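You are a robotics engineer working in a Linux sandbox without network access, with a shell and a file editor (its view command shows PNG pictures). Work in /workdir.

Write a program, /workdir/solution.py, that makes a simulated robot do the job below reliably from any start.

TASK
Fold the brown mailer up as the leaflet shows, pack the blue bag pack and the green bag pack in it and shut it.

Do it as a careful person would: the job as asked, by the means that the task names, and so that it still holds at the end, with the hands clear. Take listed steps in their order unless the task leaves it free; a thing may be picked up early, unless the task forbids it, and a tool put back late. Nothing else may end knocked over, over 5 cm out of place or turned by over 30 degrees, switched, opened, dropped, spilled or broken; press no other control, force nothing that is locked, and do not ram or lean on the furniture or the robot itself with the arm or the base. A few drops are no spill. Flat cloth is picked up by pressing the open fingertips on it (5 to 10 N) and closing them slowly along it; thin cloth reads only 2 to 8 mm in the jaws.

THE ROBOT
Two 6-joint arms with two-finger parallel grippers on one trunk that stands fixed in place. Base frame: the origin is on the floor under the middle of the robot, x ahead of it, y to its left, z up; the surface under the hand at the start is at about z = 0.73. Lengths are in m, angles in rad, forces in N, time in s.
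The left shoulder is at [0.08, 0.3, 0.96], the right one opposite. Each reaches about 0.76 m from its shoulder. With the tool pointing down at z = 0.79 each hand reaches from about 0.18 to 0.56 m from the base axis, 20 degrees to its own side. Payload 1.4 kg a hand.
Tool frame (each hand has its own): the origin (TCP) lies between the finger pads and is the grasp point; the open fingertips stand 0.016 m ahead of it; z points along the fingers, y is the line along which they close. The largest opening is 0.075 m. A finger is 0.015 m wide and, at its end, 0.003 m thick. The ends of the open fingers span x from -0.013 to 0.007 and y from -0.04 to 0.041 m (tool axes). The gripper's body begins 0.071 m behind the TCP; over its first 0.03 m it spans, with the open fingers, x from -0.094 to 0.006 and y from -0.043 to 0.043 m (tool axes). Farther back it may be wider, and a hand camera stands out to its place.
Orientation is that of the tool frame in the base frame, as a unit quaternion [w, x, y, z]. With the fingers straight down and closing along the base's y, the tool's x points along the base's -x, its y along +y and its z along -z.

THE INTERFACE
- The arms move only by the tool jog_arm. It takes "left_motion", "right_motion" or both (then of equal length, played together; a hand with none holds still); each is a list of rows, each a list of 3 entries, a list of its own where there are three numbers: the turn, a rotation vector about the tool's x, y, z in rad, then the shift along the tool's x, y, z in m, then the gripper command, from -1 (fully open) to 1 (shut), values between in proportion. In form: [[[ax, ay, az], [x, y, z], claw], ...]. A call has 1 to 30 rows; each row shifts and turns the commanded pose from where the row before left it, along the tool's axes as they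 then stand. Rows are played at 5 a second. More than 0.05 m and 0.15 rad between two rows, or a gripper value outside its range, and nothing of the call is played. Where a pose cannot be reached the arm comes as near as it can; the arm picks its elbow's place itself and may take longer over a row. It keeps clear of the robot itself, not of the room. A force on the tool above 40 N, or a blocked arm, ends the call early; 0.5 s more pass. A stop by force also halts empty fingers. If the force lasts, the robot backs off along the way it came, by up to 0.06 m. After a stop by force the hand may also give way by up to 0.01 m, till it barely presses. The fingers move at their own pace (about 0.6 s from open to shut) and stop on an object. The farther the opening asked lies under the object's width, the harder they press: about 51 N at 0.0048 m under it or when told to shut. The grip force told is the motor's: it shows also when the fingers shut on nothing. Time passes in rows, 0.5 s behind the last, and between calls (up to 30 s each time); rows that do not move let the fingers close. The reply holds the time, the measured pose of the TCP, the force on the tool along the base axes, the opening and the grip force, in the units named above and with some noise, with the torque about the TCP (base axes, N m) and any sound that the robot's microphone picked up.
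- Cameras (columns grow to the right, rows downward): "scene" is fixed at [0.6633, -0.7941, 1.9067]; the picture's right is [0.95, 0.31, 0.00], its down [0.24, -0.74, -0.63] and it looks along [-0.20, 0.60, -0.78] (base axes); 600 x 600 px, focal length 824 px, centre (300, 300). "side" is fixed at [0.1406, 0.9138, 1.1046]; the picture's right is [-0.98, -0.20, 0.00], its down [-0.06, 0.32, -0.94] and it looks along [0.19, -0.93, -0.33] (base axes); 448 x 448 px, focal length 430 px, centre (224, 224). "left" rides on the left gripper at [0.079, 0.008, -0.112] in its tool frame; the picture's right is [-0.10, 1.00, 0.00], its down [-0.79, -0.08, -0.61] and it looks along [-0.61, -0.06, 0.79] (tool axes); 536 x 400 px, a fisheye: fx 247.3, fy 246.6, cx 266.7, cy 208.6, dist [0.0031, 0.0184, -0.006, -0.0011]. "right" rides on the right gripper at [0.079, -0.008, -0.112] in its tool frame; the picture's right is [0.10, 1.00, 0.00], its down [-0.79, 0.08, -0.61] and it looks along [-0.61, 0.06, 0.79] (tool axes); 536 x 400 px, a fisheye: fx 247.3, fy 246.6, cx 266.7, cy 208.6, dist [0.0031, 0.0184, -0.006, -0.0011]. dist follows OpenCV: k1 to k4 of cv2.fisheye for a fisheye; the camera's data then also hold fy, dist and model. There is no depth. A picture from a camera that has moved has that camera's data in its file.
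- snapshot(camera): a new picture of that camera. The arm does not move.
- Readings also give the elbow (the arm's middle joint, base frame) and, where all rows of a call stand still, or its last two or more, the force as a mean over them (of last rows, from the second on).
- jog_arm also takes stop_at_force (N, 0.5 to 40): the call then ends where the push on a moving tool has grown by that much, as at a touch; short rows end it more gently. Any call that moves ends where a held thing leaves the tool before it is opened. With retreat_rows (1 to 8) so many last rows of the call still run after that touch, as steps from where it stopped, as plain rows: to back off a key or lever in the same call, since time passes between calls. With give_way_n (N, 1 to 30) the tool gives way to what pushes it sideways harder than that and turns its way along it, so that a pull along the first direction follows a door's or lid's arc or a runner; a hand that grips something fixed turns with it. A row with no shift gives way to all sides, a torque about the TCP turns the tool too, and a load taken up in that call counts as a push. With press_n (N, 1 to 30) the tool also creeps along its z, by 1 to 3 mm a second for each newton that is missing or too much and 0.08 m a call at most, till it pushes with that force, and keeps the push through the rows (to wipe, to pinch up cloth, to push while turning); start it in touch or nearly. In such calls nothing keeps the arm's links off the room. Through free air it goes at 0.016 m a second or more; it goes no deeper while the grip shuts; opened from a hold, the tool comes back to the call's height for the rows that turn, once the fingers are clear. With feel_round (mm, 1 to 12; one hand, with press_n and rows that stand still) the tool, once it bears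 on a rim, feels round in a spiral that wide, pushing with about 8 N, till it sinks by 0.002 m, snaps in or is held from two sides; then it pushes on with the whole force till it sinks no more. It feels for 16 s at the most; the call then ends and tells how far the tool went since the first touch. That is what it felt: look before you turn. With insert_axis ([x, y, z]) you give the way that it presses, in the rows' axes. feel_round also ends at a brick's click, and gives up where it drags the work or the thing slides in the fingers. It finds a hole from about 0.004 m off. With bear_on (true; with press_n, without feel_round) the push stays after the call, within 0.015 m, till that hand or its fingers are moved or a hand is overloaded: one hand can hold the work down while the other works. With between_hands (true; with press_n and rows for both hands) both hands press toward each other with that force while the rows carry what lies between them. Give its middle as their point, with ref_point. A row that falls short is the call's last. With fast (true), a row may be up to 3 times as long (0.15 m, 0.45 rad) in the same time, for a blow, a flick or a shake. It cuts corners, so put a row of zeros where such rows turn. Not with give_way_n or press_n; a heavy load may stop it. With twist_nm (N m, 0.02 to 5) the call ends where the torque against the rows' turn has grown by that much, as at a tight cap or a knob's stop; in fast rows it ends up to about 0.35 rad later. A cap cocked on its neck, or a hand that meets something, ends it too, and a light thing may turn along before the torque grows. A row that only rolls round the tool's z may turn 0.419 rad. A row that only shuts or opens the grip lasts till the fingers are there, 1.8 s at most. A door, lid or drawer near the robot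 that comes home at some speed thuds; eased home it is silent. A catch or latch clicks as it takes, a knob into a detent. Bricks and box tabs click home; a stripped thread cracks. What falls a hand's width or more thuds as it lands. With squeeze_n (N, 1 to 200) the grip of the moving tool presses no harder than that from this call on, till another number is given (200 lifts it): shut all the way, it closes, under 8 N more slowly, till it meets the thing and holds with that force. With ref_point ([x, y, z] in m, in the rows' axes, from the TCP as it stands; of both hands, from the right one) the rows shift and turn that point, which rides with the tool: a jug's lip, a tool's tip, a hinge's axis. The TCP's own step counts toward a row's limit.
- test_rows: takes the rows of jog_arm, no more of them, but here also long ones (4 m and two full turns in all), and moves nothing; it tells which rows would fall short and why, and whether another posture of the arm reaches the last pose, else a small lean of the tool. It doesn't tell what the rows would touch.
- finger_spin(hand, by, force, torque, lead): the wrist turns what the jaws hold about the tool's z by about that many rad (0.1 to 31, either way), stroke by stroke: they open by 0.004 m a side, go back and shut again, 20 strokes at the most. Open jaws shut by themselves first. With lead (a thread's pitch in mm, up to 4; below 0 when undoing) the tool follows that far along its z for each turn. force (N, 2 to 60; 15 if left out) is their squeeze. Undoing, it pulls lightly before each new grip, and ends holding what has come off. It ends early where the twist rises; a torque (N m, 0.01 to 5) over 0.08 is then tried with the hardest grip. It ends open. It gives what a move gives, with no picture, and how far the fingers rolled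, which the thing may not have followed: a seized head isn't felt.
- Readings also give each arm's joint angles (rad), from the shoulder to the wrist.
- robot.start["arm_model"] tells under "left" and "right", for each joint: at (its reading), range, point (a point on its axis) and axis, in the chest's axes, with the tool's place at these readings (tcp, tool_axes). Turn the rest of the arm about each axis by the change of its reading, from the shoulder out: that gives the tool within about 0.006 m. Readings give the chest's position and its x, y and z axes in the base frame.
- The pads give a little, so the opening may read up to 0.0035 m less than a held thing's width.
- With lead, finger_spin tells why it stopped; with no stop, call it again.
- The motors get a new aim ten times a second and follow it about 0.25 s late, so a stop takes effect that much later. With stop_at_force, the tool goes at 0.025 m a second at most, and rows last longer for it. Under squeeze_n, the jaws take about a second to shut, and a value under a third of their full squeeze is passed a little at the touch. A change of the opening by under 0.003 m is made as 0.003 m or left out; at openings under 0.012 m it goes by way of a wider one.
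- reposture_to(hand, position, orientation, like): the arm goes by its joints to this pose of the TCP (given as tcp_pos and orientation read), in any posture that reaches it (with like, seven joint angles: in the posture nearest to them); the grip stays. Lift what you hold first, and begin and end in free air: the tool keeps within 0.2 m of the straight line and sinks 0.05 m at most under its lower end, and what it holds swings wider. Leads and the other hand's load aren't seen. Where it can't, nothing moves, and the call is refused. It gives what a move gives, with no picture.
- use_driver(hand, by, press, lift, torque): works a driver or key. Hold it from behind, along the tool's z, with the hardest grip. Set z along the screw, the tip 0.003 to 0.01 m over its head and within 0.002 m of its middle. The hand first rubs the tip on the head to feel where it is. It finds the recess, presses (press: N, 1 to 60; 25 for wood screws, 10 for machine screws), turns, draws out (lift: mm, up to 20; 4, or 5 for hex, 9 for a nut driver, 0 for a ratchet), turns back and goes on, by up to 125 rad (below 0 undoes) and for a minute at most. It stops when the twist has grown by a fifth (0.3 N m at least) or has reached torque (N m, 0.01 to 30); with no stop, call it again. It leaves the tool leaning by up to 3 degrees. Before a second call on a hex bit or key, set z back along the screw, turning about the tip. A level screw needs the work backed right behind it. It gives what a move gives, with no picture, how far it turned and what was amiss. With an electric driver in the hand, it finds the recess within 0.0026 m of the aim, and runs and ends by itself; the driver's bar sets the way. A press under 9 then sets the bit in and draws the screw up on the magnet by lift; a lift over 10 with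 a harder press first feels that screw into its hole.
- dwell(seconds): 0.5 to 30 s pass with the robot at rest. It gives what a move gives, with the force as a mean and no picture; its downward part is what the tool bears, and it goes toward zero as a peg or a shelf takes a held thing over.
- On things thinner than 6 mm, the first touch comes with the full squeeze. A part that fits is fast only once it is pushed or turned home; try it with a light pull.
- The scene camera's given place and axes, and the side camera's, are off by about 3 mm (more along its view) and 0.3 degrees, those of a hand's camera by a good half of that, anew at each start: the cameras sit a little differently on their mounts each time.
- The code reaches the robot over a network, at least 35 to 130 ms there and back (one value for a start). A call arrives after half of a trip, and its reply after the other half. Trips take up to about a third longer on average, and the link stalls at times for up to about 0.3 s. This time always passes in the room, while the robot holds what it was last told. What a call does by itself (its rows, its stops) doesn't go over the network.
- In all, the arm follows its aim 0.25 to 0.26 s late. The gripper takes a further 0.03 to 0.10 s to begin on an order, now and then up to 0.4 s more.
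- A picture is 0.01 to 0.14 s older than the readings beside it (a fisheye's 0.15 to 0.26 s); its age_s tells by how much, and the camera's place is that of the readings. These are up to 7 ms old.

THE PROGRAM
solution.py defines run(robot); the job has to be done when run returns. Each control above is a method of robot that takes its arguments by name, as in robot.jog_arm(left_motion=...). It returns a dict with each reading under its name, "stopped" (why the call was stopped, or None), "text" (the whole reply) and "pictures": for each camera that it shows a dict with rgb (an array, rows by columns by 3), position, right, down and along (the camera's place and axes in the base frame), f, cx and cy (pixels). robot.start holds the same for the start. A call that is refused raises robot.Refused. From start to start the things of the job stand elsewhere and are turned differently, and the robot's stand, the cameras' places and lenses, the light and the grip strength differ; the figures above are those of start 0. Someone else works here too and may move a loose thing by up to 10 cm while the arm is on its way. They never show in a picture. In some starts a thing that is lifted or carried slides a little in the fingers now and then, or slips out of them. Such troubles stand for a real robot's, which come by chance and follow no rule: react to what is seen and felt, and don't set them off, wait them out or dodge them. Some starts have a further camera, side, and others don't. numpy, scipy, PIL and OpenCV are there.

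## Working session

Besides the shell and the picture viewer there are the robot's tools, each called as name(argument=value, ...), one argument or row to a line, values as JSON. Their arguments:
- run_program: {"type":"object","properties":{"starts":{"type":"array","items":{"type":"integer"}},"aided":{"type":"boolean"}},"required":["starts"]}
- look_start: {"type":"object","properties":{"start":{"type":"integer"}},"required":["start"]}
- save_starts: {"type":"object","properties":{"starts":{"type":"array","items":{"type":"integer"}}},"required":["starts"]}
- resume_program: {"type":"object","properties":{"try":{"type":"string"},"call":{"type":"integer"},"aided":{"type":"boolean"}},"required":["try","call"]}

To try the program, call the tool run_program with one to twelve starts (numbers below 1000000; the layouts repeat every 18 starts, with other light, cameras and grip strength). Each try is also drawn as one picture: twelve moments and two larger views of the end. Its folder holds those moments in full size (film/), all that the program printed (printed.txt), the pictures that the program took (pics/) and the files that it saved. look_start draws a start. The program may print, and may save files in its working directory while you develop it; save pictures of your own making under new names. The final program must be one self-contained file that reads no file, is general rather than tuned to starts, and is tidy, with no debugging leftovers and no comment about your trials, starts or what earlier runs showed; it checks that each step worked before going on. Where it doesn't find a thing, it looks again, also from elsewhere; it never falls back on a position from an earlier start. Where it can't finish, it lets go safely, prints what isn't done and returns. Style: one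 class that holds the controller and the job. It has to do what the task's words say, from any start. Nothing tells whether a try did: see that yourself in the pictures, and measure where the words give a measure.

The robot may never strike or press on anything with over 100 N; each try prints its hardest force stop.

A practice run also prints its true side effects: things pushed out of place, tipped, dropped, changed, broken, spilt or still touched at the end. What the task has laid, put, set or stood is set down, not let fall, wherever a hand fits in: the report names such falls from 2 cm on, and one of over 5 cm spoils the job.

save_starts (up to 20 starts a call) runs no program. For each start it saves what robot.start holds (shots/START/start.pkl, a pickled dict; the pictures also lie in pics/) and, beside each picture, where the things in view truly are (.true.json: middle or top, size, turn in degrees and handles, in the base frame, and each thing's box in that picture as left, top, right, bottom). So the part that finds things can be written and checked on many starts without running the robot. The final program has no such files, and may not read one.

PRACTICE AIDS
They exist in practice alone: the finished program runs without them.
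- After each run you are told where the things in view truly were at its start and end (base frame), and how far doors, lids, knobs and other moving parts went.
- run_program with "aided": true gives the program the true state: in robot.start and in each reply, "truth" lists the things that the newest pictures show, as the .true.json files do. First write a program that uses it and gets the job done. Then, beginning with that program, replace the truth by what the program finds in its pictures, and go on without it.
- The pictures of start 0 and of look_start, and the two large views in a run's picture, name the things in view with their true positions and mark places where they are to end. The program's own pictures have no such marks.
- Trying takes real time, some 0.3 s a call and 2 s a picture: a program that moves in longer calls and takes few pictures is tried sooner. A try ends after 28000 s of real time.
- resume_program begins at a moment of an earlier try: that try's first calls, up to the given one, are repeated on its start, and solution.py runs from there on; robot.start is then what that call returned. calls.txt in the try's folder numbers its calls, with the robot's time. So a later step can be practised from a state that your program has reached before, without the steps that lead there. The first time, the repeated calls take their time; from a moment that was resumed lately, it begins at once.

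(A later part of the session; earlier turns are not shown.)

```bash
cd /workdir && cat src/2_sight.py src/3_survey.py
```

```text
    # ----------------------------------------------------------------------- sight

    def picture(self, camera):
        """A picture with its camera's pose, its colours as shares of brightness, and what blocks it."""
        lens = self.robot.snapshot(camera=camera)['pictures'][camera]
        rgb = cv2.GaussianBlur(lens['rgb'].astype(np.float32), (0, 0), 0.7)
        total = rgb.sum(2) + 40
        view = SimpleNamespace(lens=lens, light=total / 3, tint=rgb / total[..., None],
                               warmth=(rgb[..., 0] - rgb[..., 2]) / total,
                               origin=(np.array(lens['position']) - [0, 0, TABLE]) * 1000,
                               axes=np.array([lens['right'], lens['down'], lens['along']]).T)
        for hand, name in NAME.items():
            if name == camera:
                p, R = self.read_pose(hand)
                q = self.read_joints(hand)
                view.arm = hand, q, self.target[hand] - q, R.T @ (lens['position'] - p), R.T @ view.axes
                view.origin, view.axes = self.camera_pose(*view.arm)
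        rays = pixel_rays(view, 4)
        ground = view.origin - rays * view.origin[2] / np.minimum(rays[..., 2:], -0.01)
        bench = (np.abs(ground[..., :2] - [450, 0]) < [250, 480]).all(-1)
        clear, bench = (cv2.resize(np.float32(mask), rgb.shape[1::-1]) > 0.6
                        for mask in (~self.blocked(view.origin, rays), bench))
        view.clear = np.float32(clear & (view.light > 30))
        table = np.percentile(np.r_[view.warmth[bench & clear], 0], 25)
        view.card = np.float32(np.clip((view.warmth - table - 0.075) / 0.025, -1, 1) * view.clear)
        view.proof = np.minimum(view.card, bench)
        return view

    def camera_pose(self, hand, q, lag, offset, axes, error=None):
        e = self.error[hand] if error is None else error
        p, R = self.sensed_pose(hand, q, lag, e)
        return (p + R @ (offset + axes @ e[12:15]) - [0, 0, TABLE]) * 1000, R @ axes @ rot(e[15:18])

    def blocked(self, origin, rays):
        """Which rays from a camera meet the arms or the robot's stand."""
        balls = np.vstack([self.balls(hand, self.read_joints(hand), self.read_width(hand)) for hand in NAME]) - [*origin, 0]
        balls.reshape(2, -1, 4)[:, -14:, 3] += 20
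        x, y, z, radius = balls[np.linalg.norm(balls[:, :3], axis=1) > balls[:, 3] + 5].T
        along = np.clip(rays @ [x, y, z], 0, None)
        hidden = (x ** 2 + y ** 2 + z ** 2 - along ** 2 < (radius + 3) ** 2).any(-1)
        for height in (50, 90, 130):
            level = origin + rays * min(height - origin[2], 0) / np.minimum(rays[..., 2:], -0.01)
            hidden |= (level[..., 0] < 175) & (np.abs(level[..., 1]) < 440)
        return hidden

    @staticmethod
    def plan_view(view, grid, image):
        """An image's values at the points of a grid, less their median; NaN where they are hidden."""
        pixels = project(view, grid)
        values, hidden = sample(image, pixels), ~(sample(view.clear, pixels) > 0.5)
        values[hidden] = np.nan
        return values if hidden.all() else values - np.nanmedian(values, axis=(0, 1))

    @staticmethod
    def card_map(views, grid):
        """Summed over the views: +1 where a point shows brown card, -1 where it does not, 0 where it is hidden."""
        return sum(np.nan_to_num(sample(view.card, project(view, grid))) for view in views)

    @staticmethod
    def rims(place, angles):
        """Points along the edges of both faces of every panel, in the base frame, and the edges' directions."""
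        turn, parts = spin(place[2]), []
        for name, (R, t) in panel_poses(angles).items():
            parts += [((points @ R.T + t) @ turn.T + [*place[:2], 0], along @ (turn @ R).T) for points, along in RIMS[name]]
        return [np.vstack(part) for part in zip(*parts)]

    def find_edges(self, view, place, angles, reach):
        """Where the outline that the mailer should show against the table is really seen."""
        points, along = self.rims(place, angles)
        cover, pixels = silhouette(view, points), project(view, points)
        scale = view.lens['f'] / np.linalg.norm(view.origin - points, axis=1, keepdims=True)
        along = project(view, points + along) - pixels
        length = np.linalg.norm(along, axis=1, keepdims=True)
        index = np.tile(np.flatnonzero(length > 0.35 * scale), 2)
        normal = along[index, ::-1] / length[index] * np.repeat([(1, -1), (-1, 1)], len(index) // 2, axis=0)
        beyond = pixels[index, None] + (normal * np.maximum(3 * scale[index], 2))[:, None] * np.array([[1], [1.6], [2.2]])
        bare = ((sample(cover, beyond) < 0.5) & (sample(view.clear, beyond) > 0.5)).all(1)
        index, normal = index[bare], normal[bare]
        apart = (pixels[index] - pixels[index, None]) @ [1, 1j] / (normal @ [1, 1j] * scale[index, 0])[:, None]
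        outdone = (np.abs(apart.imag) < 3.5) & (apart.real > 0.1) & (apart.real < 10) & (normal @ normal.T > 0.7)
        index, normal = index[~outdone.any(1)], normal[~outdone.any(1)]
        if not len(index):
            return index, normal, normal, np.zeros(0, bool)
        grain, steps = np.maximum(1.2 * scale[index], 1), np.arange(-reach - 1.5, reach + 1.6, 0.5)
        lines = pixels[index, None] + (normal * grain)[:, None] * steps[:, None]
        warmth, light = sample(view.warmth, lines), sample(view.light, lines)
        drop = np.nan_to_num(warmth[:, :-4] - warmth[:, 4:]) * (light[:, 4:] > 35)
        peak = drop[:, 1:-1].argmax(1) + 1
        before, top, after = (drop[np.arange(len(peak)), peak + i] for i in (-1, 0, 1))
        offset = steps[peak + 2] + np.clip((before - after) / np.minimum(before - 2 * top + after, -1e-6) / 4, -0.5, 0.5)
        return index, pixels[index] + normal * grain * offset[:, None], normal / grain, top > 0.03

    def fit_outline(self, scene, spread, reaches):
        """Fit the variables of `scene`, which gives views, place and angles, to the edges seen.

        Returns the variables, the share of the outline that agrees, and its length in points."""
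        x = np.zeros(len(spread))
        for reach in reaches:
            views, place, angles = scene(x)
            edges = [self.find_edges(view, place, angles, reach) for view in views]
            strong = np.concatenate([edge[3] for edge in edges])

            def misses(x):
                views, place, angles = scene(x)
                points = self.rims(place, angles)[0]
                return np.concatenate([((project(view, points[index]) - seen) * normal).sum(1)
                                       for view, (index, seen, normal, _) in zip(views, edges)])

            miss, slope = jacobian(misses, x, spread)
            prior, step = 1 + reach ** 2 / 10, np.zeros(len(x))
            for _ in range(4):
                weighted = slope.T * strong / (1 + ((miss + slope @ step) / max(0.6, reach / 5)) ** 2)
                step = -np.linalg.solve(weighted @ slope + prior * np.eye(len(x)), weighted @ miss + prior * x / spread)
            x = x + step * spread
        agree = strong & (np.abs(misses(x)) < 1.5)
        return x, agree.sum() / max(len(agree), 1), len(agree)

    def fit_place(self, views, place, angles, reaches, loose=()):
        """Refine the mailer's place, and the angles of the `loose` panels."""
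        def scene(x):
            return views, place + x[:3], {**angles, **{name: angles[name] + change for name, change in zip(loose, x[3:])}}

        x, share, count = self.fit_outline(scene, np.array([10, 10, 4] + [5] * len(loose), float), reaches)
        return (*scene(x)[1:], share, count)

    @staticmethod
    def search(grid, layers, turns):
        """Best place and turn for square patterns on their maps, and its share of the top score."""
        size = len(layers[0][1])
        best = (-np.inf,)
        for turn in turns:
            matrix = cv2.getRotationMatrix2D((size // 2, size // 2), float(turn), 1)
            scores = sum(cv2.matchTemplate(np.float32(image), cv2.warpAffine(np.float32(pattern), matrix, (size, size)),
                                           cv2.TM_CCORR) for image, pattern in layers)
            _, score, _, (column, row) = cv2.minMaxLoc(scores)
            best = max(best, (score, *grid[row + size // 2, column + size // 2, :2], turn))
        return np.array(best[1:], float), best[0] / sum(np.abs(pattern).sum() for _, pattern in layers)

    def search_flat(self, views):
        """The place at which the flat blank best covers the card seen in the views."""
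        grid, patch = plan_grid(6, -150, 1050, 600), plan_grid(6, -300, 301, 300)
        card = self.card_map(views, grid)
        return self.search(grid, [(card, flat_shape(patch) * 2.0 - flat_shape(patch, 30))], range(-180, 180, 4))[0]

    def search_near(self, views):
        """The place, within a push of the known one, at which the mailer best lies on the card seen."""
        points = np.vstack([(rim_points(PANELS[name][3], inset=5)[0] @ R.T + t)[::4]
                            for name, (R, t) in panel_poses(self.angle).items()])
        shifts = plan_grid(8, -144, 145, 144).reshape(-1, 1, 3) + [*self.place[:2], 0]
        best = (-np.inf,)
        for turn in self.place[2] + np.arange(-60, 61, 5):
            cards = [self.card_map([view], shifts + points @ spin(turn).T) for view in views]
            scores = sum(np.minimum(card, 3 * card).sum(1) for card in cards)
            best = max(best, (scores.max(), *shifts[scores.argmax(), 0, :2], turn))
        return np.array(best[1:])

    def search_fold(self, views, place, angles, name, most):
        """The folds at which a panel best explains the card seen; where several do, the nearest to the known ones.

        Only against the table does a brown pixel prove card: the room behind it may be brown too."""
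        def score(folds):
            rims = self.rims(place, {**angles, **folds})[0]
            area = sum((silhouette(view, rims) * view.proof).sum() *
                       (np.linalg.norm(view.origin - rims[0]) / view.lens['f']) ** 2 for view in views)
            return area - 12 * min(abs(folds[name] - angles[name]), 27)

        if name[0] == 'outer':
            return max((side_folds(name[1], state) for state in SIDE_STATES), key=score)
        return max(({name: angle} for angle in (angles[name], *range(0, most + 4, 8))), key=score)

    def search_pack(self, name, view, near=None, top=17, half=27.5):
        """A pack's place and how well it matches: a coloured band between two white ends."""
        if near is None:
            step, grid, turns = 4, plan_grid(4, 80, 850, 680, top - 4), range(0, 180, 6)
        else:
            step, turns = 1.5, near[2] + np.arange(-20, 21, 2)
            grid = plan_grid(step, -130, 130, 130, top) + [*near[:2], 0]
        strength = self.plan_view(view, grid, view.tint) @ PACK_TINT[name]
        least = max(0.035, 0.55 * np.percentile(np.nan_to_num(strength), 98))
        colour = np.nan_to_num(np.clip((strength - least) / 0.015, -1, 1))
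        white = np.nan_to_num(np.clip(self.plan_view(view, grid, np.log(view.light)) / 0.3, -1, 1))
        x, y, _ = np.abs(np.moveaxis(plan_grid(step, -72, 73, 72), -1, 0))
        band, ring, ends = (x < 38) & (y < half), (x < 46) & (y < half + 7.5), (x > 40) & (x < 56) & (y < half - 1.5)
        return self.search(grid, [(colour, band * 2.0 - ring), (white, ends * 0.7)], turns)

    def fit_camera(self, view, reaches):
        """The view as it must have been taken for the mailer to lie at its known place."""
        def scene(x):
            turn, moved = rot(x[3:] * DEG), SimpleNamespace(**vars(view))
            moved.origin, moved.axes = view.origin + x[:3], turn @ view.axes
            return [moved], self.place, self.angle

        x, share, count = self.fit_outline(scene, np.array([15, 15, 10, 4, 4, 4.0]), reaches)
        return scene(x)[0][0], share, count

    def look(self, unknown=()):
        """Measure where the mailer is and how its loose panels stand.

        `unknown` names further panels, each with the fold up to which it may have come."""
        loose = list(dict.fromkeys([*unknown, *self.loose]))

        def fits(place):
            angles = dict(self.angle)
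            rough = self.fit_place(views, place, angles, (14, 10, 7))[0]
            for name in unknown:
                angles.update(self.search_fold(views, rough, angles, name, unknown[name]))
            starts = [{**angles, name: angles[name] + change} for name in loose[:2] for change in (-7, 7)]
            return [self.fit_place(views, place, start, (14, 10, 7, 5, 3, 2, 2), loose) for start in [angles] + starts]

        hands = [hand for hand in NAME if hand != self.holder]
        for ahead in (310, 400, 250):
            self.park(*hands, ahead=ahead)
            views = [self.picture(camera) for camera in ['scene'] + [NAME[hand] for hand in hands]]
            found = fits(self.place)
            if max(fit[2] for fit in found) < 0.75:
                found += fits(self.search_near(views))
            best = max(fit[2] for fit in found)
            place, angles, share, count = next(fit for fit in found if fit[2] > best - 0.03)
            self.report('look', place, angles, share, count, unknown)
            if share > 0.42 and count > 60:
                self.place, self.angle = place, angles
                return
        raise Trouble('the mailer is not seen')

    # ---------------------------------------------------------------------- survey

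    def find_room(self, views):
        """How far ahead the leaflet stands, from the brown drawings on it; sets the working depth."""
        grid = plan_grid(4, self.place[0], 1000, 400)
        on_blank = flat_shape((grid - [*self.place[:2], 0]) @ spin(self.place[2]), 25)
        brown = cv2.erode(np.uint8(self.card_map(views, grid) > 0.5), np.ones((3, 3))) & ~on_blank
        rows = np.flatnonzero(np.cumsum(brown.sum(1)) > 12)
        self.limit = grid[rows[0], 0, 0] - 20 if len(rows) else self.blank_middle()[0] + 260
        self.depth = float(np.interp(self.limit, (640, 690, 800, 840), (400, 435, 435, 465)))

    def blank_middle(self):
        return self.place[:2] + spin(self.place[2])[:2] @ BLANK_MIDDLE

    def find_blank(self):
        """Set the flat blank's place from new pictures; if it is hidden, move the arms and look again."""
        for y in (400, 520, 250, 400):
            views = [self.picture('scene')]
            place, _, share, count = self.fit_place(views, self.search_flat(views), self.angle, (8, 5, 3, 2, 2))
            self.report('blank', place, share, count)
            if share > 0.6 and count > 100:
                self.place = place
                return views
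            self.go({hand: self.free((300, hand * y, 230), (0,)) for hand in NAME}, rest=2)
        raise Trouble('the flat mailer is not found')

    def calibrate(self, hand, turns):
        """Learn an arm's errors from pictures of the blank, taken with the hand in several attitudes."""
        x, y = self.blank_middle()
        x, y = np.clip(x - 20, 340, self.limit - 190), y + hand * 30
        azimuth = np.arctan2(y - hand * 300, x - 80) / DEG

        def pose(heel, roll, pitch):
            legs = [self.free(np.array([x, y, 100]) - back * spin(azimuth)[:, 0],
                              (azimuth + hand * heel * share, hand * roll * share, pitch), 75)
                    for share in (1, 0.8, 0.6, 0.4) for back in (0, 40, 80, 120, 160)]
            return next((leg for leg in legs if self.ease(hand, leg) > 0.15), legs[-1])

        self.sightings[hand] = []
        for turn in turns + [None]:
            self.go({hand: pose(*turn) if turn else self.aside(hand)}, rest=4)
            view = self.picture(NAME[hand])
            seen, share, count = self.fit_camera(view, (24, 17, 12, 8, 5, 3, 2, 2)[2 * (len(self.sightings[hand]) > 1):])
            self.report('camera', seen.origin - view.origin, rotvec(seen.axes @ view.axes.T) / DEG, share, count)
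            if share > 0.6 and count > 60:
                self.sightings[hand].append((view.arm, seen.origin, seen.axes))
                self.refit_arm(hand)
        return len(self.sightings[hand]) > 0.75 * len(turns)

    def refit_arm(self, hand):
        """Fit the arm's errors to its sightings; straight ahead of its shoulder it reads nearly true."""
        ahead = np.array([0.4, hand * 0.3, 0.85])
        q = self.unchain(self.links[hand], ahead, DOWN)

        def misses(error):
            parts = [(error - ERROR_MEAN) / ERROR_SPREAD, (self.true_pose(hand, q, error)[0] - ahead) / 0.004]
            for arm, origin, axes in self.sightings[hand]:
                p, R = self.camera_pose(*arm, error)
                parts += [(p - origin) / 0.7, rotvec(R @ axes.T) / (0.2 * DEG)]
            return np.concatenate(parts)

        for _ in range(2):
            miss, slope = jacobian(misses, self.error[hand], ERROR_SPREAD)
            self.error[hand] = self.error[hand] - ERROR_SPREAD * np.linalg.lstsq(slope, miss, rcond=None)[0]

    def calibrate_arms(self, turns):
        """Calibrate both arms against the scene camera; repeat it if the blank was moved meanwhile."""
        for _ in range(3):
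            before = self.place
            good = [self.calibrate(hand, turns) for hand in NAME]
            self.find_blank()
            if all(good) and np.abs(self.place - before).max() < 2:
                return
        raise Trouble('the hand cameras do not agree with the scene camera')

    def survey(self):
        self.park(LEFT, RIGHT)
        self.find_room(self.find_blank())
        self.calibrate_arms(SURVEY_TURNS[:3])

    def drag_blank(self, goal):
        """Press the blank with both hands and slide it toward `goal`."""
        grid = plan_grid(10, -110, 270, 210).reshape(-1, 3)
        grid = grid[flat_shape(grid, -22)]
        places = np.linspace(self.place, goal, 13)
        halfway = grid @ spin(places[6, 2]).T + [*places[6, :2], 0]
        middle = halfway.mean(0)
        hover, stroke = {}, {}
        for hand in NAME:
            point = grid[np.argmin(np.hypot(1.5 * (halfway[:, 0] - self.depth - 10), halfway[:, 1] - middle[1] - hand * 170))]
            path = [spin(place[2]) @ point + [*place[:2], 3] for place in places]
            turn, press = (-hand * 65, 0, -25), np.array([0, 0, -8.0])
            hover[hand] = self.free(path[0] + [0, 0, 40], turn, 0)
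            stroke[hand] = ([self.spot(path[0], turn, rows=5), self.spot(path[0], turn, push=press, rows=3)] +
                            [self.spot(b, turn, push=press + 4.5 * (b - a) / (np.linalg.norm(b - a) + 0.3), rows=1)
                             for a, b in zip(path, path[1:])] +
                            [self.spot(path[-1], turn, push=press, rows=2), self.spot(path[-1], turn, rows=2),
                             self.spot(path[-1] + [0, 0, 40], turn, rows=3), self.aside(hand)])
        self.go(hover)
        self.go(stroke)

    def align_blank(self):
        """Bring the blank before the robot, its lid ahead and to one side."""
        self.park(LEFT, RIGHT)
        self.find_blank()
        side = LEFT if wrap(self.place[2]) > 0 else RIGHT
        goal = np.array([self.depth, -side * 40, side * 62])
        outline = self.rims(np.zeros(3), self.angle)[0]
        for _ in range(16):
            turn = wrap(goal[2] - self.place[2])
            if abs(turn) < 5 and np.abs(goal - self.place)[:2].max() < 18:
                self.mirror = side
                return
            heading = self.place[2] + np.clip(turn, -35, 35)
            shift = goal[:2] + spin(goal[2])[:2] @ BLANK_MIDDLE - self.blank_middle()
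            x, y = self.blank_middle() + np.clip(shift, -70, 70) - spin(heading)[:2] @ BLANK_MIDDLE
            x = min(x, max(self.limit, self.depth + 225) - (outline @ spin(heading)[0]).max())
            self.drag_blank((x, y, heading))
            self.find_blank()
        raise Trouble('the mailer cannot be brought before the robot')

    # ----------------------------------------------------------------------- packs

    def find_pack(self, name, hand):
        """Search the table for a pack, first on one hand's side, and return its place."""
        views, height = [], 200 + self.angle['back'] / 2
        for side, x, y in ((hand, 420, 350), (hand, 290, 400), (hand, 450, 170), (-hand, 420, 350), (-hand, 290, 400)):
            self.go({side: self.free((x, side * y, height), (0, 0, -8), 75), -side: self.aside(-side)}, rest=3)
            for camera in (NAME[side], 'scene'):
                views.append(self.picture(camera))
                place, score = self.search_pack(name, views[-1])
                self.report('pack', name, place, score)
                if score > 0.62:
                    return place
        place, score = max((self.search_pack(name, view, top=45, half=12) for view in views), key=lambda found: found[1])
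        self.report('edge', name, place, score)
        if score > 0.5:
            self.topple_pack(place)
        raise Trouble(f'the {name} pack is not found lying flat')

    def topple_pack(self, place):
        """Lay a pack that stands on its edge flat again, toward the middle of the table."""
        hand, top, across = LEFT if place[1] > 0 else RIGHT, np.r_[place[:2], 40], spin(place[2])[:, 1]
        across *= np.sign(across[:2] @ ((self.depth, hand * 300) - place[:2]))
        turn = self.pack_grasp(hand, place)[1]
        self.go({hand: self.free(top - 40 * across + [0, 0, 50], turn, 0), -hand: self.aside(-hand)})
        self.go({hand: [self.spot(top - 40 * across, turn), self.spot(top + 25 * across, turn, pace=6),
                        self.spot(top + 25 * across + [0, 0, 50], turn)]})

    def pack_grasp(self, hand, place):
        """How easily the jaws lie across a pack, and the best attitude for it."""
        return max((min(0.25, *(self.ease(hand, self.spot((*place[:2], z), (heel, 0, pitch), 75)) for z in (4, 70))) -
                    abs(pitch + 20) / 300, (wrap(heel), 0, pitch))
                   for heel in (place[2], place[2] + 180) for pitch in (-30, -20, -5, 10))

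    def grip_pack(self, name, hand, place):
        """Come down on a pack, looking at it on the way, and close the jaws on it.

        Returns the grip's place and attitude, and how far toward the hand's heel the pack's middle lies."""
        def sight(height, **more):
            point = np.r_[place[:2], height]
            self.go({hand: dict(self.spot(point, turn, 75), **more)}, rest=4)
            seen, score = self.search_pack(name, self.picture(NAME[hand]), place)
            self.report('near', name, seen, score)
            return seen, score, point - self.where(hand)[0]

        for _ in range(6):
            ease, turn = self.pack_grasp(hand, place)
            if ease < 0.08:
                self.shove_pack(hand, place)
                place = self.find_pack(name, hand)
                continue
            seen, score, _ = sight(70, swing=True, pace=0.035)
            if score < 0.58 or np.hypot(*(seen - place)[:2]) > 20:
                place = seen if score >= 0.58 else self.find_pack(name, hand)
                continue
            place, turn = seen, (turn[0] + wrap(2 * (seen[2] - turn[0])) / 2, *turn[1:])
            seen, score, miss = sight(32, pace=0.01)
            point = np.r_[place[:2] + np.clip(miss[:2], -12, 12), 0]
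            if score > 0.4 and np.hypot(*(seen - place)[:2]) < 12:
                self.go({hand: self.spot(point + [0, 0, 5], turn, pace=6)}, rest=2)
                self.trace('astride', hand)
                if self.where(hand)[0][2] < 12:
                    self.go({hand: self.spot(point + [0, 0, 5], turn, 0, rows=7)}, squeeze_n=10)
                    self.trace('gripped', hand)
                    if 50 < self.read_width(hand) < 60:
                        return point, turn, (seen - self.where(hand)[0])[:2] @ spin(turn[0])[:2, 0]
            self.go({hand: [self.spot(*self.where(hand), 75, rows=4), self.spot(point + [0, 0, 70], turn)]}, squeeze_n=200)
        raise Trouble(f'the {name} pack cannot be gripped')

    def shove_pack(self, hand, place):
        """Slide a pack that lies too near or too far for a grip toward an easy place, with the fingertips on it."""
        top, way = np.r_[place[:2], 17], np.r_[(400, hand * 330) - place[:2], 0]
        way /= np.linalg.norm(way)
        heel = np.arctan2(place[1] - hand * 300, place[0] - 80) / DEG
        turn = max(((heel + swerve, 0, pitch) for swerve in (0, -70, 70) for pitch in (-40, -10, 15)),
                   key=lambda turn: min(self.ease(hand, self.spot(top + [0, 0, z], turn, 0)) for z in (0, 40)))
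        self.go({hand: self.free(top + [0, 0, 40], turn, 0)})
        self.go({hand: [self.spot(top, turn, pace=7), self.spot(top, turn, push=(0, 0, -5), rows=3),
                        self.spot(top + 70 * way, turn, push=2 * way - [0, 0, 5], pace=10),
                        self.spot(top + 70 * way + [0, 0, 60], turn)]})

    def move_pack_aside(self, name, hand):
        """Lay a pack well to the side, where the folding does not reach it and a hand takes it easily."""
        place = self.find_pack(name, hand)
        hand = LEFT if place[1] > 0 else RIGHT
        goal = np.array([self.depth - 25, hand * 470, 0])
        if any(np.hypot(*(goal - other)[:2]) < 130 for other in self.packs.values()):
            goal += [120, -hand * 40, 0]
        for _ in range(4):
            if abs(place[1]) > 400 and place[0] < goal[0] + 60 and self.pack_grasp(hand, place)[0] > 0.2:
                self.packs[name] = place
                return
            point, turn, _ = self.grip_pack(name, hand, place)
            final = (0, 0, turn[2])
            self.go({hand: [self.spot(point + [0, 0, 15], turn), self.spot(goal + [0, 0, 15], final),
                            self.spot(goal + [0, 0, 4], final, pace=7)]}, rest=1)
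            self.trace('aside', hand)
            self.go({hand: [self.spot(goal + [0, 0, 4], final, 75, rows=4), self.spot(goal + [0, 0, 70], final)]},
                    rest=3, squeeze_n=200)
            place, score = self.search_pack(name, self.picture(NAME[hand]), goal * [1, 1, 0])
            self.report('laid', name, place, score)
            if score < 0.58:
                place = self.find_pack(name, hand)
        raise Trouble(f'the {name} pack cannot be moved aside')
```

```bash
cd /workdir && cat src/5_walls.py src/6_sides.py
```

```text
    # -------------------------------------------------------- front and back walls

    def on_wall(self, crease, along, radius, slope, lean, width=0, press=0, moment=0, bend=0, **more):
        """Jaws on a wall whose crease lies at X = crease and which rises at `slope` from -X, or on its ear, bent by `bend`.

        `press` keeps the crease on the table while `moment` bends the wall over the base."""
        up = np.array([-np.cos(slope * DEG), 0, np.sin(slope * DEG)])
        ear = rot(up * bend * DEG)
        through = (crease - np.sign(crease) * 1000 * moment / max(press, 1), np.clip(along, -75, 75), 0)
        return self.leg((crease, 90, 1.5) + radius * up + (along - 90) * ear[:, 1], ear @ attitude(-90, 90 - slope, -lean),
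                        width, push=(0, 0, -press), at=through, **more)

    def check_grip(self, hand, what):
        self.trace('grip ' + what, hand)
        if not 1 < self.read_width(hand) < 9:
            raise Trouble(f'the {what} is not in the jaws')

    def take_front_wall(self, hand, along):
        def jaws(radius, width, **more):
            return self.on_wall(-54, along + (radius - 32) * np.tan(30 * DEG), radius, self.angle['front'], 30, width, **more)

        self.go({hand: dict(jaws(110, 56), swing=True)})
        self.go({hand: [jaws(75, 56), jaws(48, 56 if self.angle['front'] > 60 else 36, pace=10), jaws(44, 30, rows=2),
                        jaws(32, 26, pace=7), jaws(32, 0, rows=4)]})
        self.check_grip(hand, 'front wall')
        self.holder, self.held_place = hand, self.place

    def slide(self, hand, grip, place, lift=0):
        """Slide the mailer to `place`; `grip` gives the holding hand's leg for a lift and a place."""
        change = np.subtract(place, self.held_place)
        count = int(max(np.hypot(*change[:2]) / 30, abs(change[2]) / 8)) + 1
        self.go({hand: [grip(lift, place=self.held_place + change * i / count) for i in range(count + 1)] +
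                       [grip(0, place=place, rows=2)]})
        self.place = self.held_place = np.array(place, float)

    def carry(self, along, slope, place, lift=4):
        """Slide the mailer to `place` by its front wall."""
        self.slide(self.holder, lambda up, **more: self.on_wall(-54, along, 32 + up, slope, 30, **more), place, lift)

    def start_front_wall(self):
        """One hand pinches the flat wall's edge up a little, the other slips under and folds it."""
        self.align_blank()
        lifter, folder = self.mirror, -self.mirror
        inset, tilt = ((-44, 3.5), (-44, 3.5), (-45.5, 3), (-42.5, 3), (-44, 2))[self.attempt]

        def lift(roll, width, push=(0, 0, 0), height=6, rows=3):
            return self.leg((inset, 45, height), (-90, roll, -12), width, fingertip(1, max(width, 70)), push, rows=rows)

        def wedge(x, height=3.5, **more):
            return self.leg((x, -66, height), (-90, 66, 0), 26, fingertip(-1, 24), **more)

        def fold(slope, lift=0, width=0, **more):
            return self.on_wall(-54, -66, 41 + lift, slope, 0, width, **more)

        self.go({lifter: dict(lift(tilt, 75, height=70, rows=None), swing=True), folder: dict(wedge(-150, 70), swing=True)})
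        self.go({lifter: [lift(tilt, 75, height=20), lift(tilt, 75, rows=4)],
                 folder: [wedge(-140, 22, rows=3), wedge(-135, 12, rows=3)]})
        self.go({lifter: lift(tilt, 75, (0, 0, -17), rows=4)})
        self.go({lifter: lift(tilt, 54, (2, 0, -17), rows=5)}, squeeze_n=7)
        self.go({lifter: lift(-6, 54, (2, 0, -17), rows=5)})
        self.trace('pinch', lifter)
        if self.read_width(lifter) < 54.8:
            raise Trouble('the edge of the front wall is not pinched')
        self.go({lifter: lift(-8, 54, (2, 0, -17), rows=1), folder: wedge(-130, push=(0, 0, -2), rows=4)})
        self.go({folder: wedge(-93, push=(1.8, 0, -2), rows=5)})
        self.trace('wedge', folder)
        self.go({folder: self.leg((-92.5, -66, 15.5), (-90, 66, 0), 0, rows=4)}, rest=2)
        self.check_grip(folder, 'front wall')
        self.go({folder: fold(28, press=6, moment=0.35, rows=3)})
        self.go({lifter: [lift(-6, 75), lift(-15, 75, height=70, rows=None), self.aside(lifter)]}, squeeze_n=200)
        self.go({folder: [fold(slope, press=7, moment=0.35) for slope in (45, 60, 75, 90)]})
        self.wait(8)
        self.go({folder: [fold(70, press=4, moment=0.2), fold(50)]})
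        self.held_place = self.place
        self.slide(folder, lambda up, **more: fold(50, up, **more), (self.depth, -self.mirror * 30, self.mirror * 90), 4)
        self.go({folder: [fold(50, 0, 24, rows=3), fold(50, 59, 24)]})

    def turn_blank(self, y, turn):
        """Hold the front wall from the side away from the lid, and slide the mailer round."""
        if not self.holder:
            self.take_front_wall(-self.mirror, -25)
        self.carry(-25, self.angle['front'], (self.depth, self.mirror * y, self.mirror * turn))

    def start_back_wall(self):
        """One hand keeps the back wall flat while the other swings the base up by the front wall."""
        def swung(angle, pull=4.0):
            a, slope = angle * DEG, 50 + angle * 0.6
            hinge = np.array([54 - 108 * np.cos(a), -25, 1.5 + 108 * np.sin(a)])
            point = hinge + 32 * np.array([-np.cos(slope * DEG), 0, np.sin(slope * DEG)])
            return self.leg(point, (-90, 90 - slope, -30), 0, push=pull * np.array([np.sin(a), 0, np.cos(a)]), at=hinge)

        def press(back, force=0, **more):
            return self.leg((70 + 0.65 * back, -20, 4 + back), (-90, -33, 0), 0, push=(0, 0, -force), **more)

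        self.turn_blank(-70, 103)
        holder, presser = self.holder, -self.holder
        self.go({presser: [dict(press(80), swing=True), press(15), press(0, rows=3), press(0, 18, rows=5)]})
        self.go({holder: [swung(angle) for angle in range(10, 81, 10)]})
        self.wait(25)
        self.trace('swung', holder, presser)
        self.go({holder: [swung(angle, (angle - 40) / 10) for angle in range(70, 39, -10)]})
        self.go({presser: [press(0, rows=3), press(80), self.aside(presser)]})
        self.go({holder: [swung(angle, 0) for angle in range(30, -1, -10)]})
        self.check_grip(holder, 'front wall')

    def stand_front_wall(self):
        """Bend the front wall far over the base, so that it springs back to upright."""
        def fold(slope, press):
            return self.on_wall(-54, -25, 32, slope, 30, press=press, moment=press * 0.055)

        if not self.holder:
            self.turn_blank(-70, 103)
        self.go({self.holder: [fold(slope, 8) for slope in range(67, 148, 10)]})
        self.wait(25)
        self.go({self.holder: [fold(135, 6), fold(120, 4), fold(105, 2), fold(90, 0)]})
        self.check_grip(self.holder, 'front wall')
        self.angle['front'] = 87
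        self.turn_blank(-100, 40)
        self.look()

    def stand_back_wall(self):
        """Do the same with the back wall, holding it by an ear."""
        folder = self.mirror

        def fold(angle, width=0, back=0, press=0, **more):
            return self.on_wall(54, 121 + back * np.sin(56 * DEG), 34 + back * np.cos(56 * DEG), 180 - angle, 56,
                                width, press, press * 0.055, np.interp(angle, (115, 155), (0, -24)), **more)

        if not self.holder and self.angle['back'] < 65:
            self.turn_blank(-100, 40)
            self.look()
        start = self.angle['back']
        self.go({folder: [dict(fold(start, 50, 110), swing=True), fold(start, 50, 50), fold(start, 40, pace=10),
                          fold(start, rows=5)]})
        self.check_grip(folder, 'back ear')
        if self.holder:
            self.go({self.holder: [self.on_wall(-54, along, radius, 70, 30, width, rows=4, place=self.held_place)
                                   for along, radius, width in ((-25, 32, 0), (-25, 32, 30), (10, 95, 30))] +
                                  [self.aside(self.holder)]})
        self.angle['front'] = 81
        self.holder, self.held_place = None, self.place
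        self.go({folder: [fold(angle, press=8) for angle in (55, 65, 75)]})
        self.slide(folder, lambda _, **more: fold(72, **more), (min(self.depth, 430), -folder * 130, 0))
        self.go({folder: [fold(angle, press=8) for angle in range(89, 160, 10)]})
        self.wait(25)
        self.snap('scene')
        self.trace('over', folder)
        self.go({folder: [fold(145, press=7), fold(131, press=5), fold(117, press=3), fold(103, press=1), fold(89)]})
        self.slide(folder, lambda _, **more: fold(89, **more), (430, 0, 0))
        self.go({folder: [fold(89, 30, rows=4), fold(89, 30, 70)]})

    # --------------------------------------------------------- ears and side walls

    def front_grip(self, tip=0, press=14, lean=0):
        """The holder's leg, with the mailer tipped toward the holder's side or the front wall leaning out."""
        turn, pivot = rot([-tip * DEG, 0, 0]), np.array([0, 93, 0])
        point = pivot + turn @ ((-54 - 32 * np.sin(lean * DEG), 48, 33.5) - pivot)
        return self.leg(point, turn @ attitude(-90, lean, -30), 0, push=(0, 0, -press),
                        at=(-54, 93 if tip else 35, 0), rows=4, place=self.held_place, mirror=self.holder)

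    def take_box(self, hand):
        """Have a hand grip the upright front wall on its own side."""
        if self.holder != hand:
            if self.place[2] * hand < -20:
                self.turn_box(-hand, 0, 0)
            if self.holder:
                self.release_box()
                self.look()
            self.mirror = hand
            self.go({hand: dict(self.on_wall(-80, 130, 140, 88, 25, 44), swing=True)})
            self.take_front_wall(hand, 48)
            self.angle['front'] = 89
        self.mirror = hand

    def release_box(self):
        def jaws(crease, along, radius, width, **more):
            return self.on_wall(crease, along, radius, 89, 30, width, place=self.held_place, mirror=hand, **more)

        hand, self.holder = self.holder, None
        self.go({hand: [jaws(-54, 48, 32, 0, rows=3), jaws(-54, 48, 32, 30, rows=4), jaws(-54, 70, 100, 30)]})
        if self.place[2] * hand > 30:
            self.go({hand: [self.free((275, hand * y, 170), (-hand * 90,)) for y in (-40, 120)]})
        else:
            self.go({hand: jaws(-80, 130, 140, 30)})

    def hold_box(self, hand, ahead=430):
        """Have a hand keep the mailer pressed on the table, square to the robot, for the other to work on."""
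        if self.holder != hand:
            self.take_box(hand)
            self.carry(48, 90, (ahead, 0, 0), lift=2)
            self.go({hand: self.front_grip()})
            self.look()
        self.mirror = -hand

    def turn_box(self, hand, y, turn):
        """Turn the mailer so that its lid stands out of a wrist's way, and let go of it."""
        if self.holder or (np.abs(self.place - (440, hand * y, hand * turn)) > (25, 50, 12)).any():
            self.take_box(hand)
            self.carry(48, 90, (440, hand * y, hand * turn), lift=2)
            self.release_box()
            self.look()

    def fold_ear(self, hand, end):
        """Sweep an ear (end -1 front, +1 back) far inward with the shut fingertips."""
        def sweep(angle, clear=4, radius=31, height=18, force=0, **more):
            a = angle * DEG
            along, outward = np.array([-end * np.sin(a), np.cos(a), 0]), np.array([end * np.cos(a), np.sin(a), 0])
            point = np.array([end * 55, 90, height]) + radius * along + clear * outward
            roll = np.interp(angle, (30, 130), (0, -30)) if end > 0 else 0
            return self.leg(point, (86, roll, 24), 0, push=-force * outward, **more)

        self.hold_box(-hand)
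        room = 34 + 45 / np.tan(self.angle['back'] * DEG) * (end > 0)
        self.go({hand: [dict(sweep(0, room, 80, 90), swing=True), sweep(0, room, 45, 30), sweep(0, room - 8), sweep(0, 14)]})
        arc = [sweep(angle, force=1.2 + 0.6 * self.attempt) for angle in np.linspace(10, 142 + 6 * end, 11)]
        self.go({hand: arc}, rest=2)
        self.trace(f'ear {self.shortfall(hand, arc[-1]):.1f}', hand)
        if self.shortfall(hand, arc[-1]) > 17:
            raise Trouble('the ear does not give way')
        self.wait(25)
        self.go({hand: [sweep(120), sweep(90), sweep(90, 50, height=40), sweep(90, 90, height=90)]})

    def nudge_back_wall(self, hand):
        """Push the back wall upright from behind, reaching in under the lid's wing."""
        def finger(x, out=0, **more):
            return self.leg((x, 74 + out, 30 + out / 2), (0, -67, -15), 0, **more)

        self.go({hand: [dict(finger(70, 110), swing=True), finger(88, 40), finger(88),
                        finger(57, push=(-1.5, 0, 0), pace=6)]}, rest=2)
        self.trace('nudged', hand)
        self.go({hand: [finger(75, rows=3), finger(65, 110)]})
        self.angle['back'] = 88
        self.look()

    def roll_side(self, hand):
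        """Lift a side flap by its edge, stand it up, roll it over the ears and seat it."""
        def finger(y, z, roll, pitch, width, force=(0, 0), **more):
            return self.leg((-10, y, z), (0, roll, pitch), width, fingertip(-1, width), push=(0, *force), **more)

        def lift(angle, force=1.0, **more):
            c, s = np.cos(angle * DEG), np.sin(angle * DEG)
            return finger(93 + 100 * c, 100 * s, np.interp(angle, (45, 90), (-45, -10)), np.interp(angle, (10, 60), (0, -36)),
                          np.interp(angle, (60, 90), (0, 20)), (-force * s, force * c), **more)

        def over(angle, radius=40, **more):
            c, s = np.cos(angle * DEG), np.sin(angle * DEG)
            y = 89 - radius * s + 2 * c
            width = np.clip(np.interp(angle, (90, 135), (108, 97)) - y, 12, 62)
            return finger(y, 60 + radius * c + 2 * s, np.interp(angle, (90, 160), (-10, 0)), -36, width,
                          (-2.5 * c, -2.5 * s), **more)

        def astride(angle, force=1.5):
            c, s = np.cos(angle * DEG), np.sin(angle * DEG)
            return self.leg((-10, 93 + 42 * c + 3 * s, 42 * s), (0, max(angle - 112, -62), np.interp(angle, (40, 90), (-10, -36))),
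                            66, fingertip(1, 66), push=(0, -force * s, force * c), pace=10)

        self.hold_box(-hand)
        for _ in range(2):
            if self.angle['back'] < 86:
                self.nudge_back_wall(hand)
        if self.angle['outer', hand] > 72:
            self.go({hand: [dict(finger(150, 130, 0, -36, 38), swing=True), finger(72, 90, 0, -36, 38)]})
            return self.seat_side(hand)
        if self.angle['top', hand] + self.angle['inner', hand] > 60 and self.angle['outer', hand] > 30:
            self.go({hand: [dict(finger(150, 130, -62, -10, 66), swing=True), finger(150, 85, -62, -10, 66)] +
                           [astride(angle) for angle in (35, 50, 65, 78, 90)]})
            self.snap(NAME[hand])
            self.trace('astride', hand)
        else:
            self.go({-hand: [self.front_grip(0, 2), self.front_grip(9, 2)],
                     hand: [dict(finger(260, 70, -45, 0, 0), swing=True), finger(245, 12, -45, 0, 0)]})
            self.go({hand: lift(6, 0, pace=10)})
            self.go({-hand: self.front_grip(), hand: lift(14, rows=4)})
            self.trace('under', hand)
            self.go({hand: [lift(angle) for angle in (25, 35, 45, 55, 67, 80, 92)] + [over(20)]})
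            self.trace('up', hand)
            self.go({hand: [over(angle, pace=10) for angle in (35, 50, 65, 80, 95)]})
        self.go({hand: [over(angle, pace=10) for angle in (110, 125, 140, 155, 170)]})
        self.snap(NAME[hand])
        self.trace('over', hand)
        self.seat_side(hand)

    def seat_side(self, hand):
        """Squeeze the rolled side flat low down, then stroke it downward till its two tabs click.

        The front wall has to lean out a little, or the side's top comes to rest on it."""
        def jaws(height, width, press=0, **more):
            return self.leg((-10, 96, height), (0, 0, -36), width, fingertip(1, max(width, 10)), (0, 0, -press), **more)

        for lean in (2.5, 4.5, 0.5, 6.5, -1):
            self.go({hand: [jaws(28, 38, rows=4), jaws(16, 38, rows=6), jaws(18, 0, rows=7)], -hand: self.front_grip(lean=lean)},
                    squeeze_n=200)
            self.trace('squeezed', hand)
            if not 5 < self.read_width(hand) < 17:
                raise Trouble('the rolled side is not in the jaws')
            with suppress(Trouble):
                self.go({hand: [jaws(18, 0, rows=2), jaws(10, 0, 15.5, rows=8), jaws(10, 0, 15.5, rows=2)]}, squeeze_n=8)
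            self.snap(NAME[hand])
            self.trace('stroked', hand)
            self.go({hand: jaws(14, 0, rows=4), -hand: self.front_grip()})
            if self.clicks >= 2:
                self.angle.update(side_folds(hand, SEATED))
                self.go({hand: [jaws(16, 28, rows=4), self.leg((-50, 91, 90), (0, 0, -36), 28)]}, squeeze_n=200)
                return
        raise Trouble('the tabs do not click')
```

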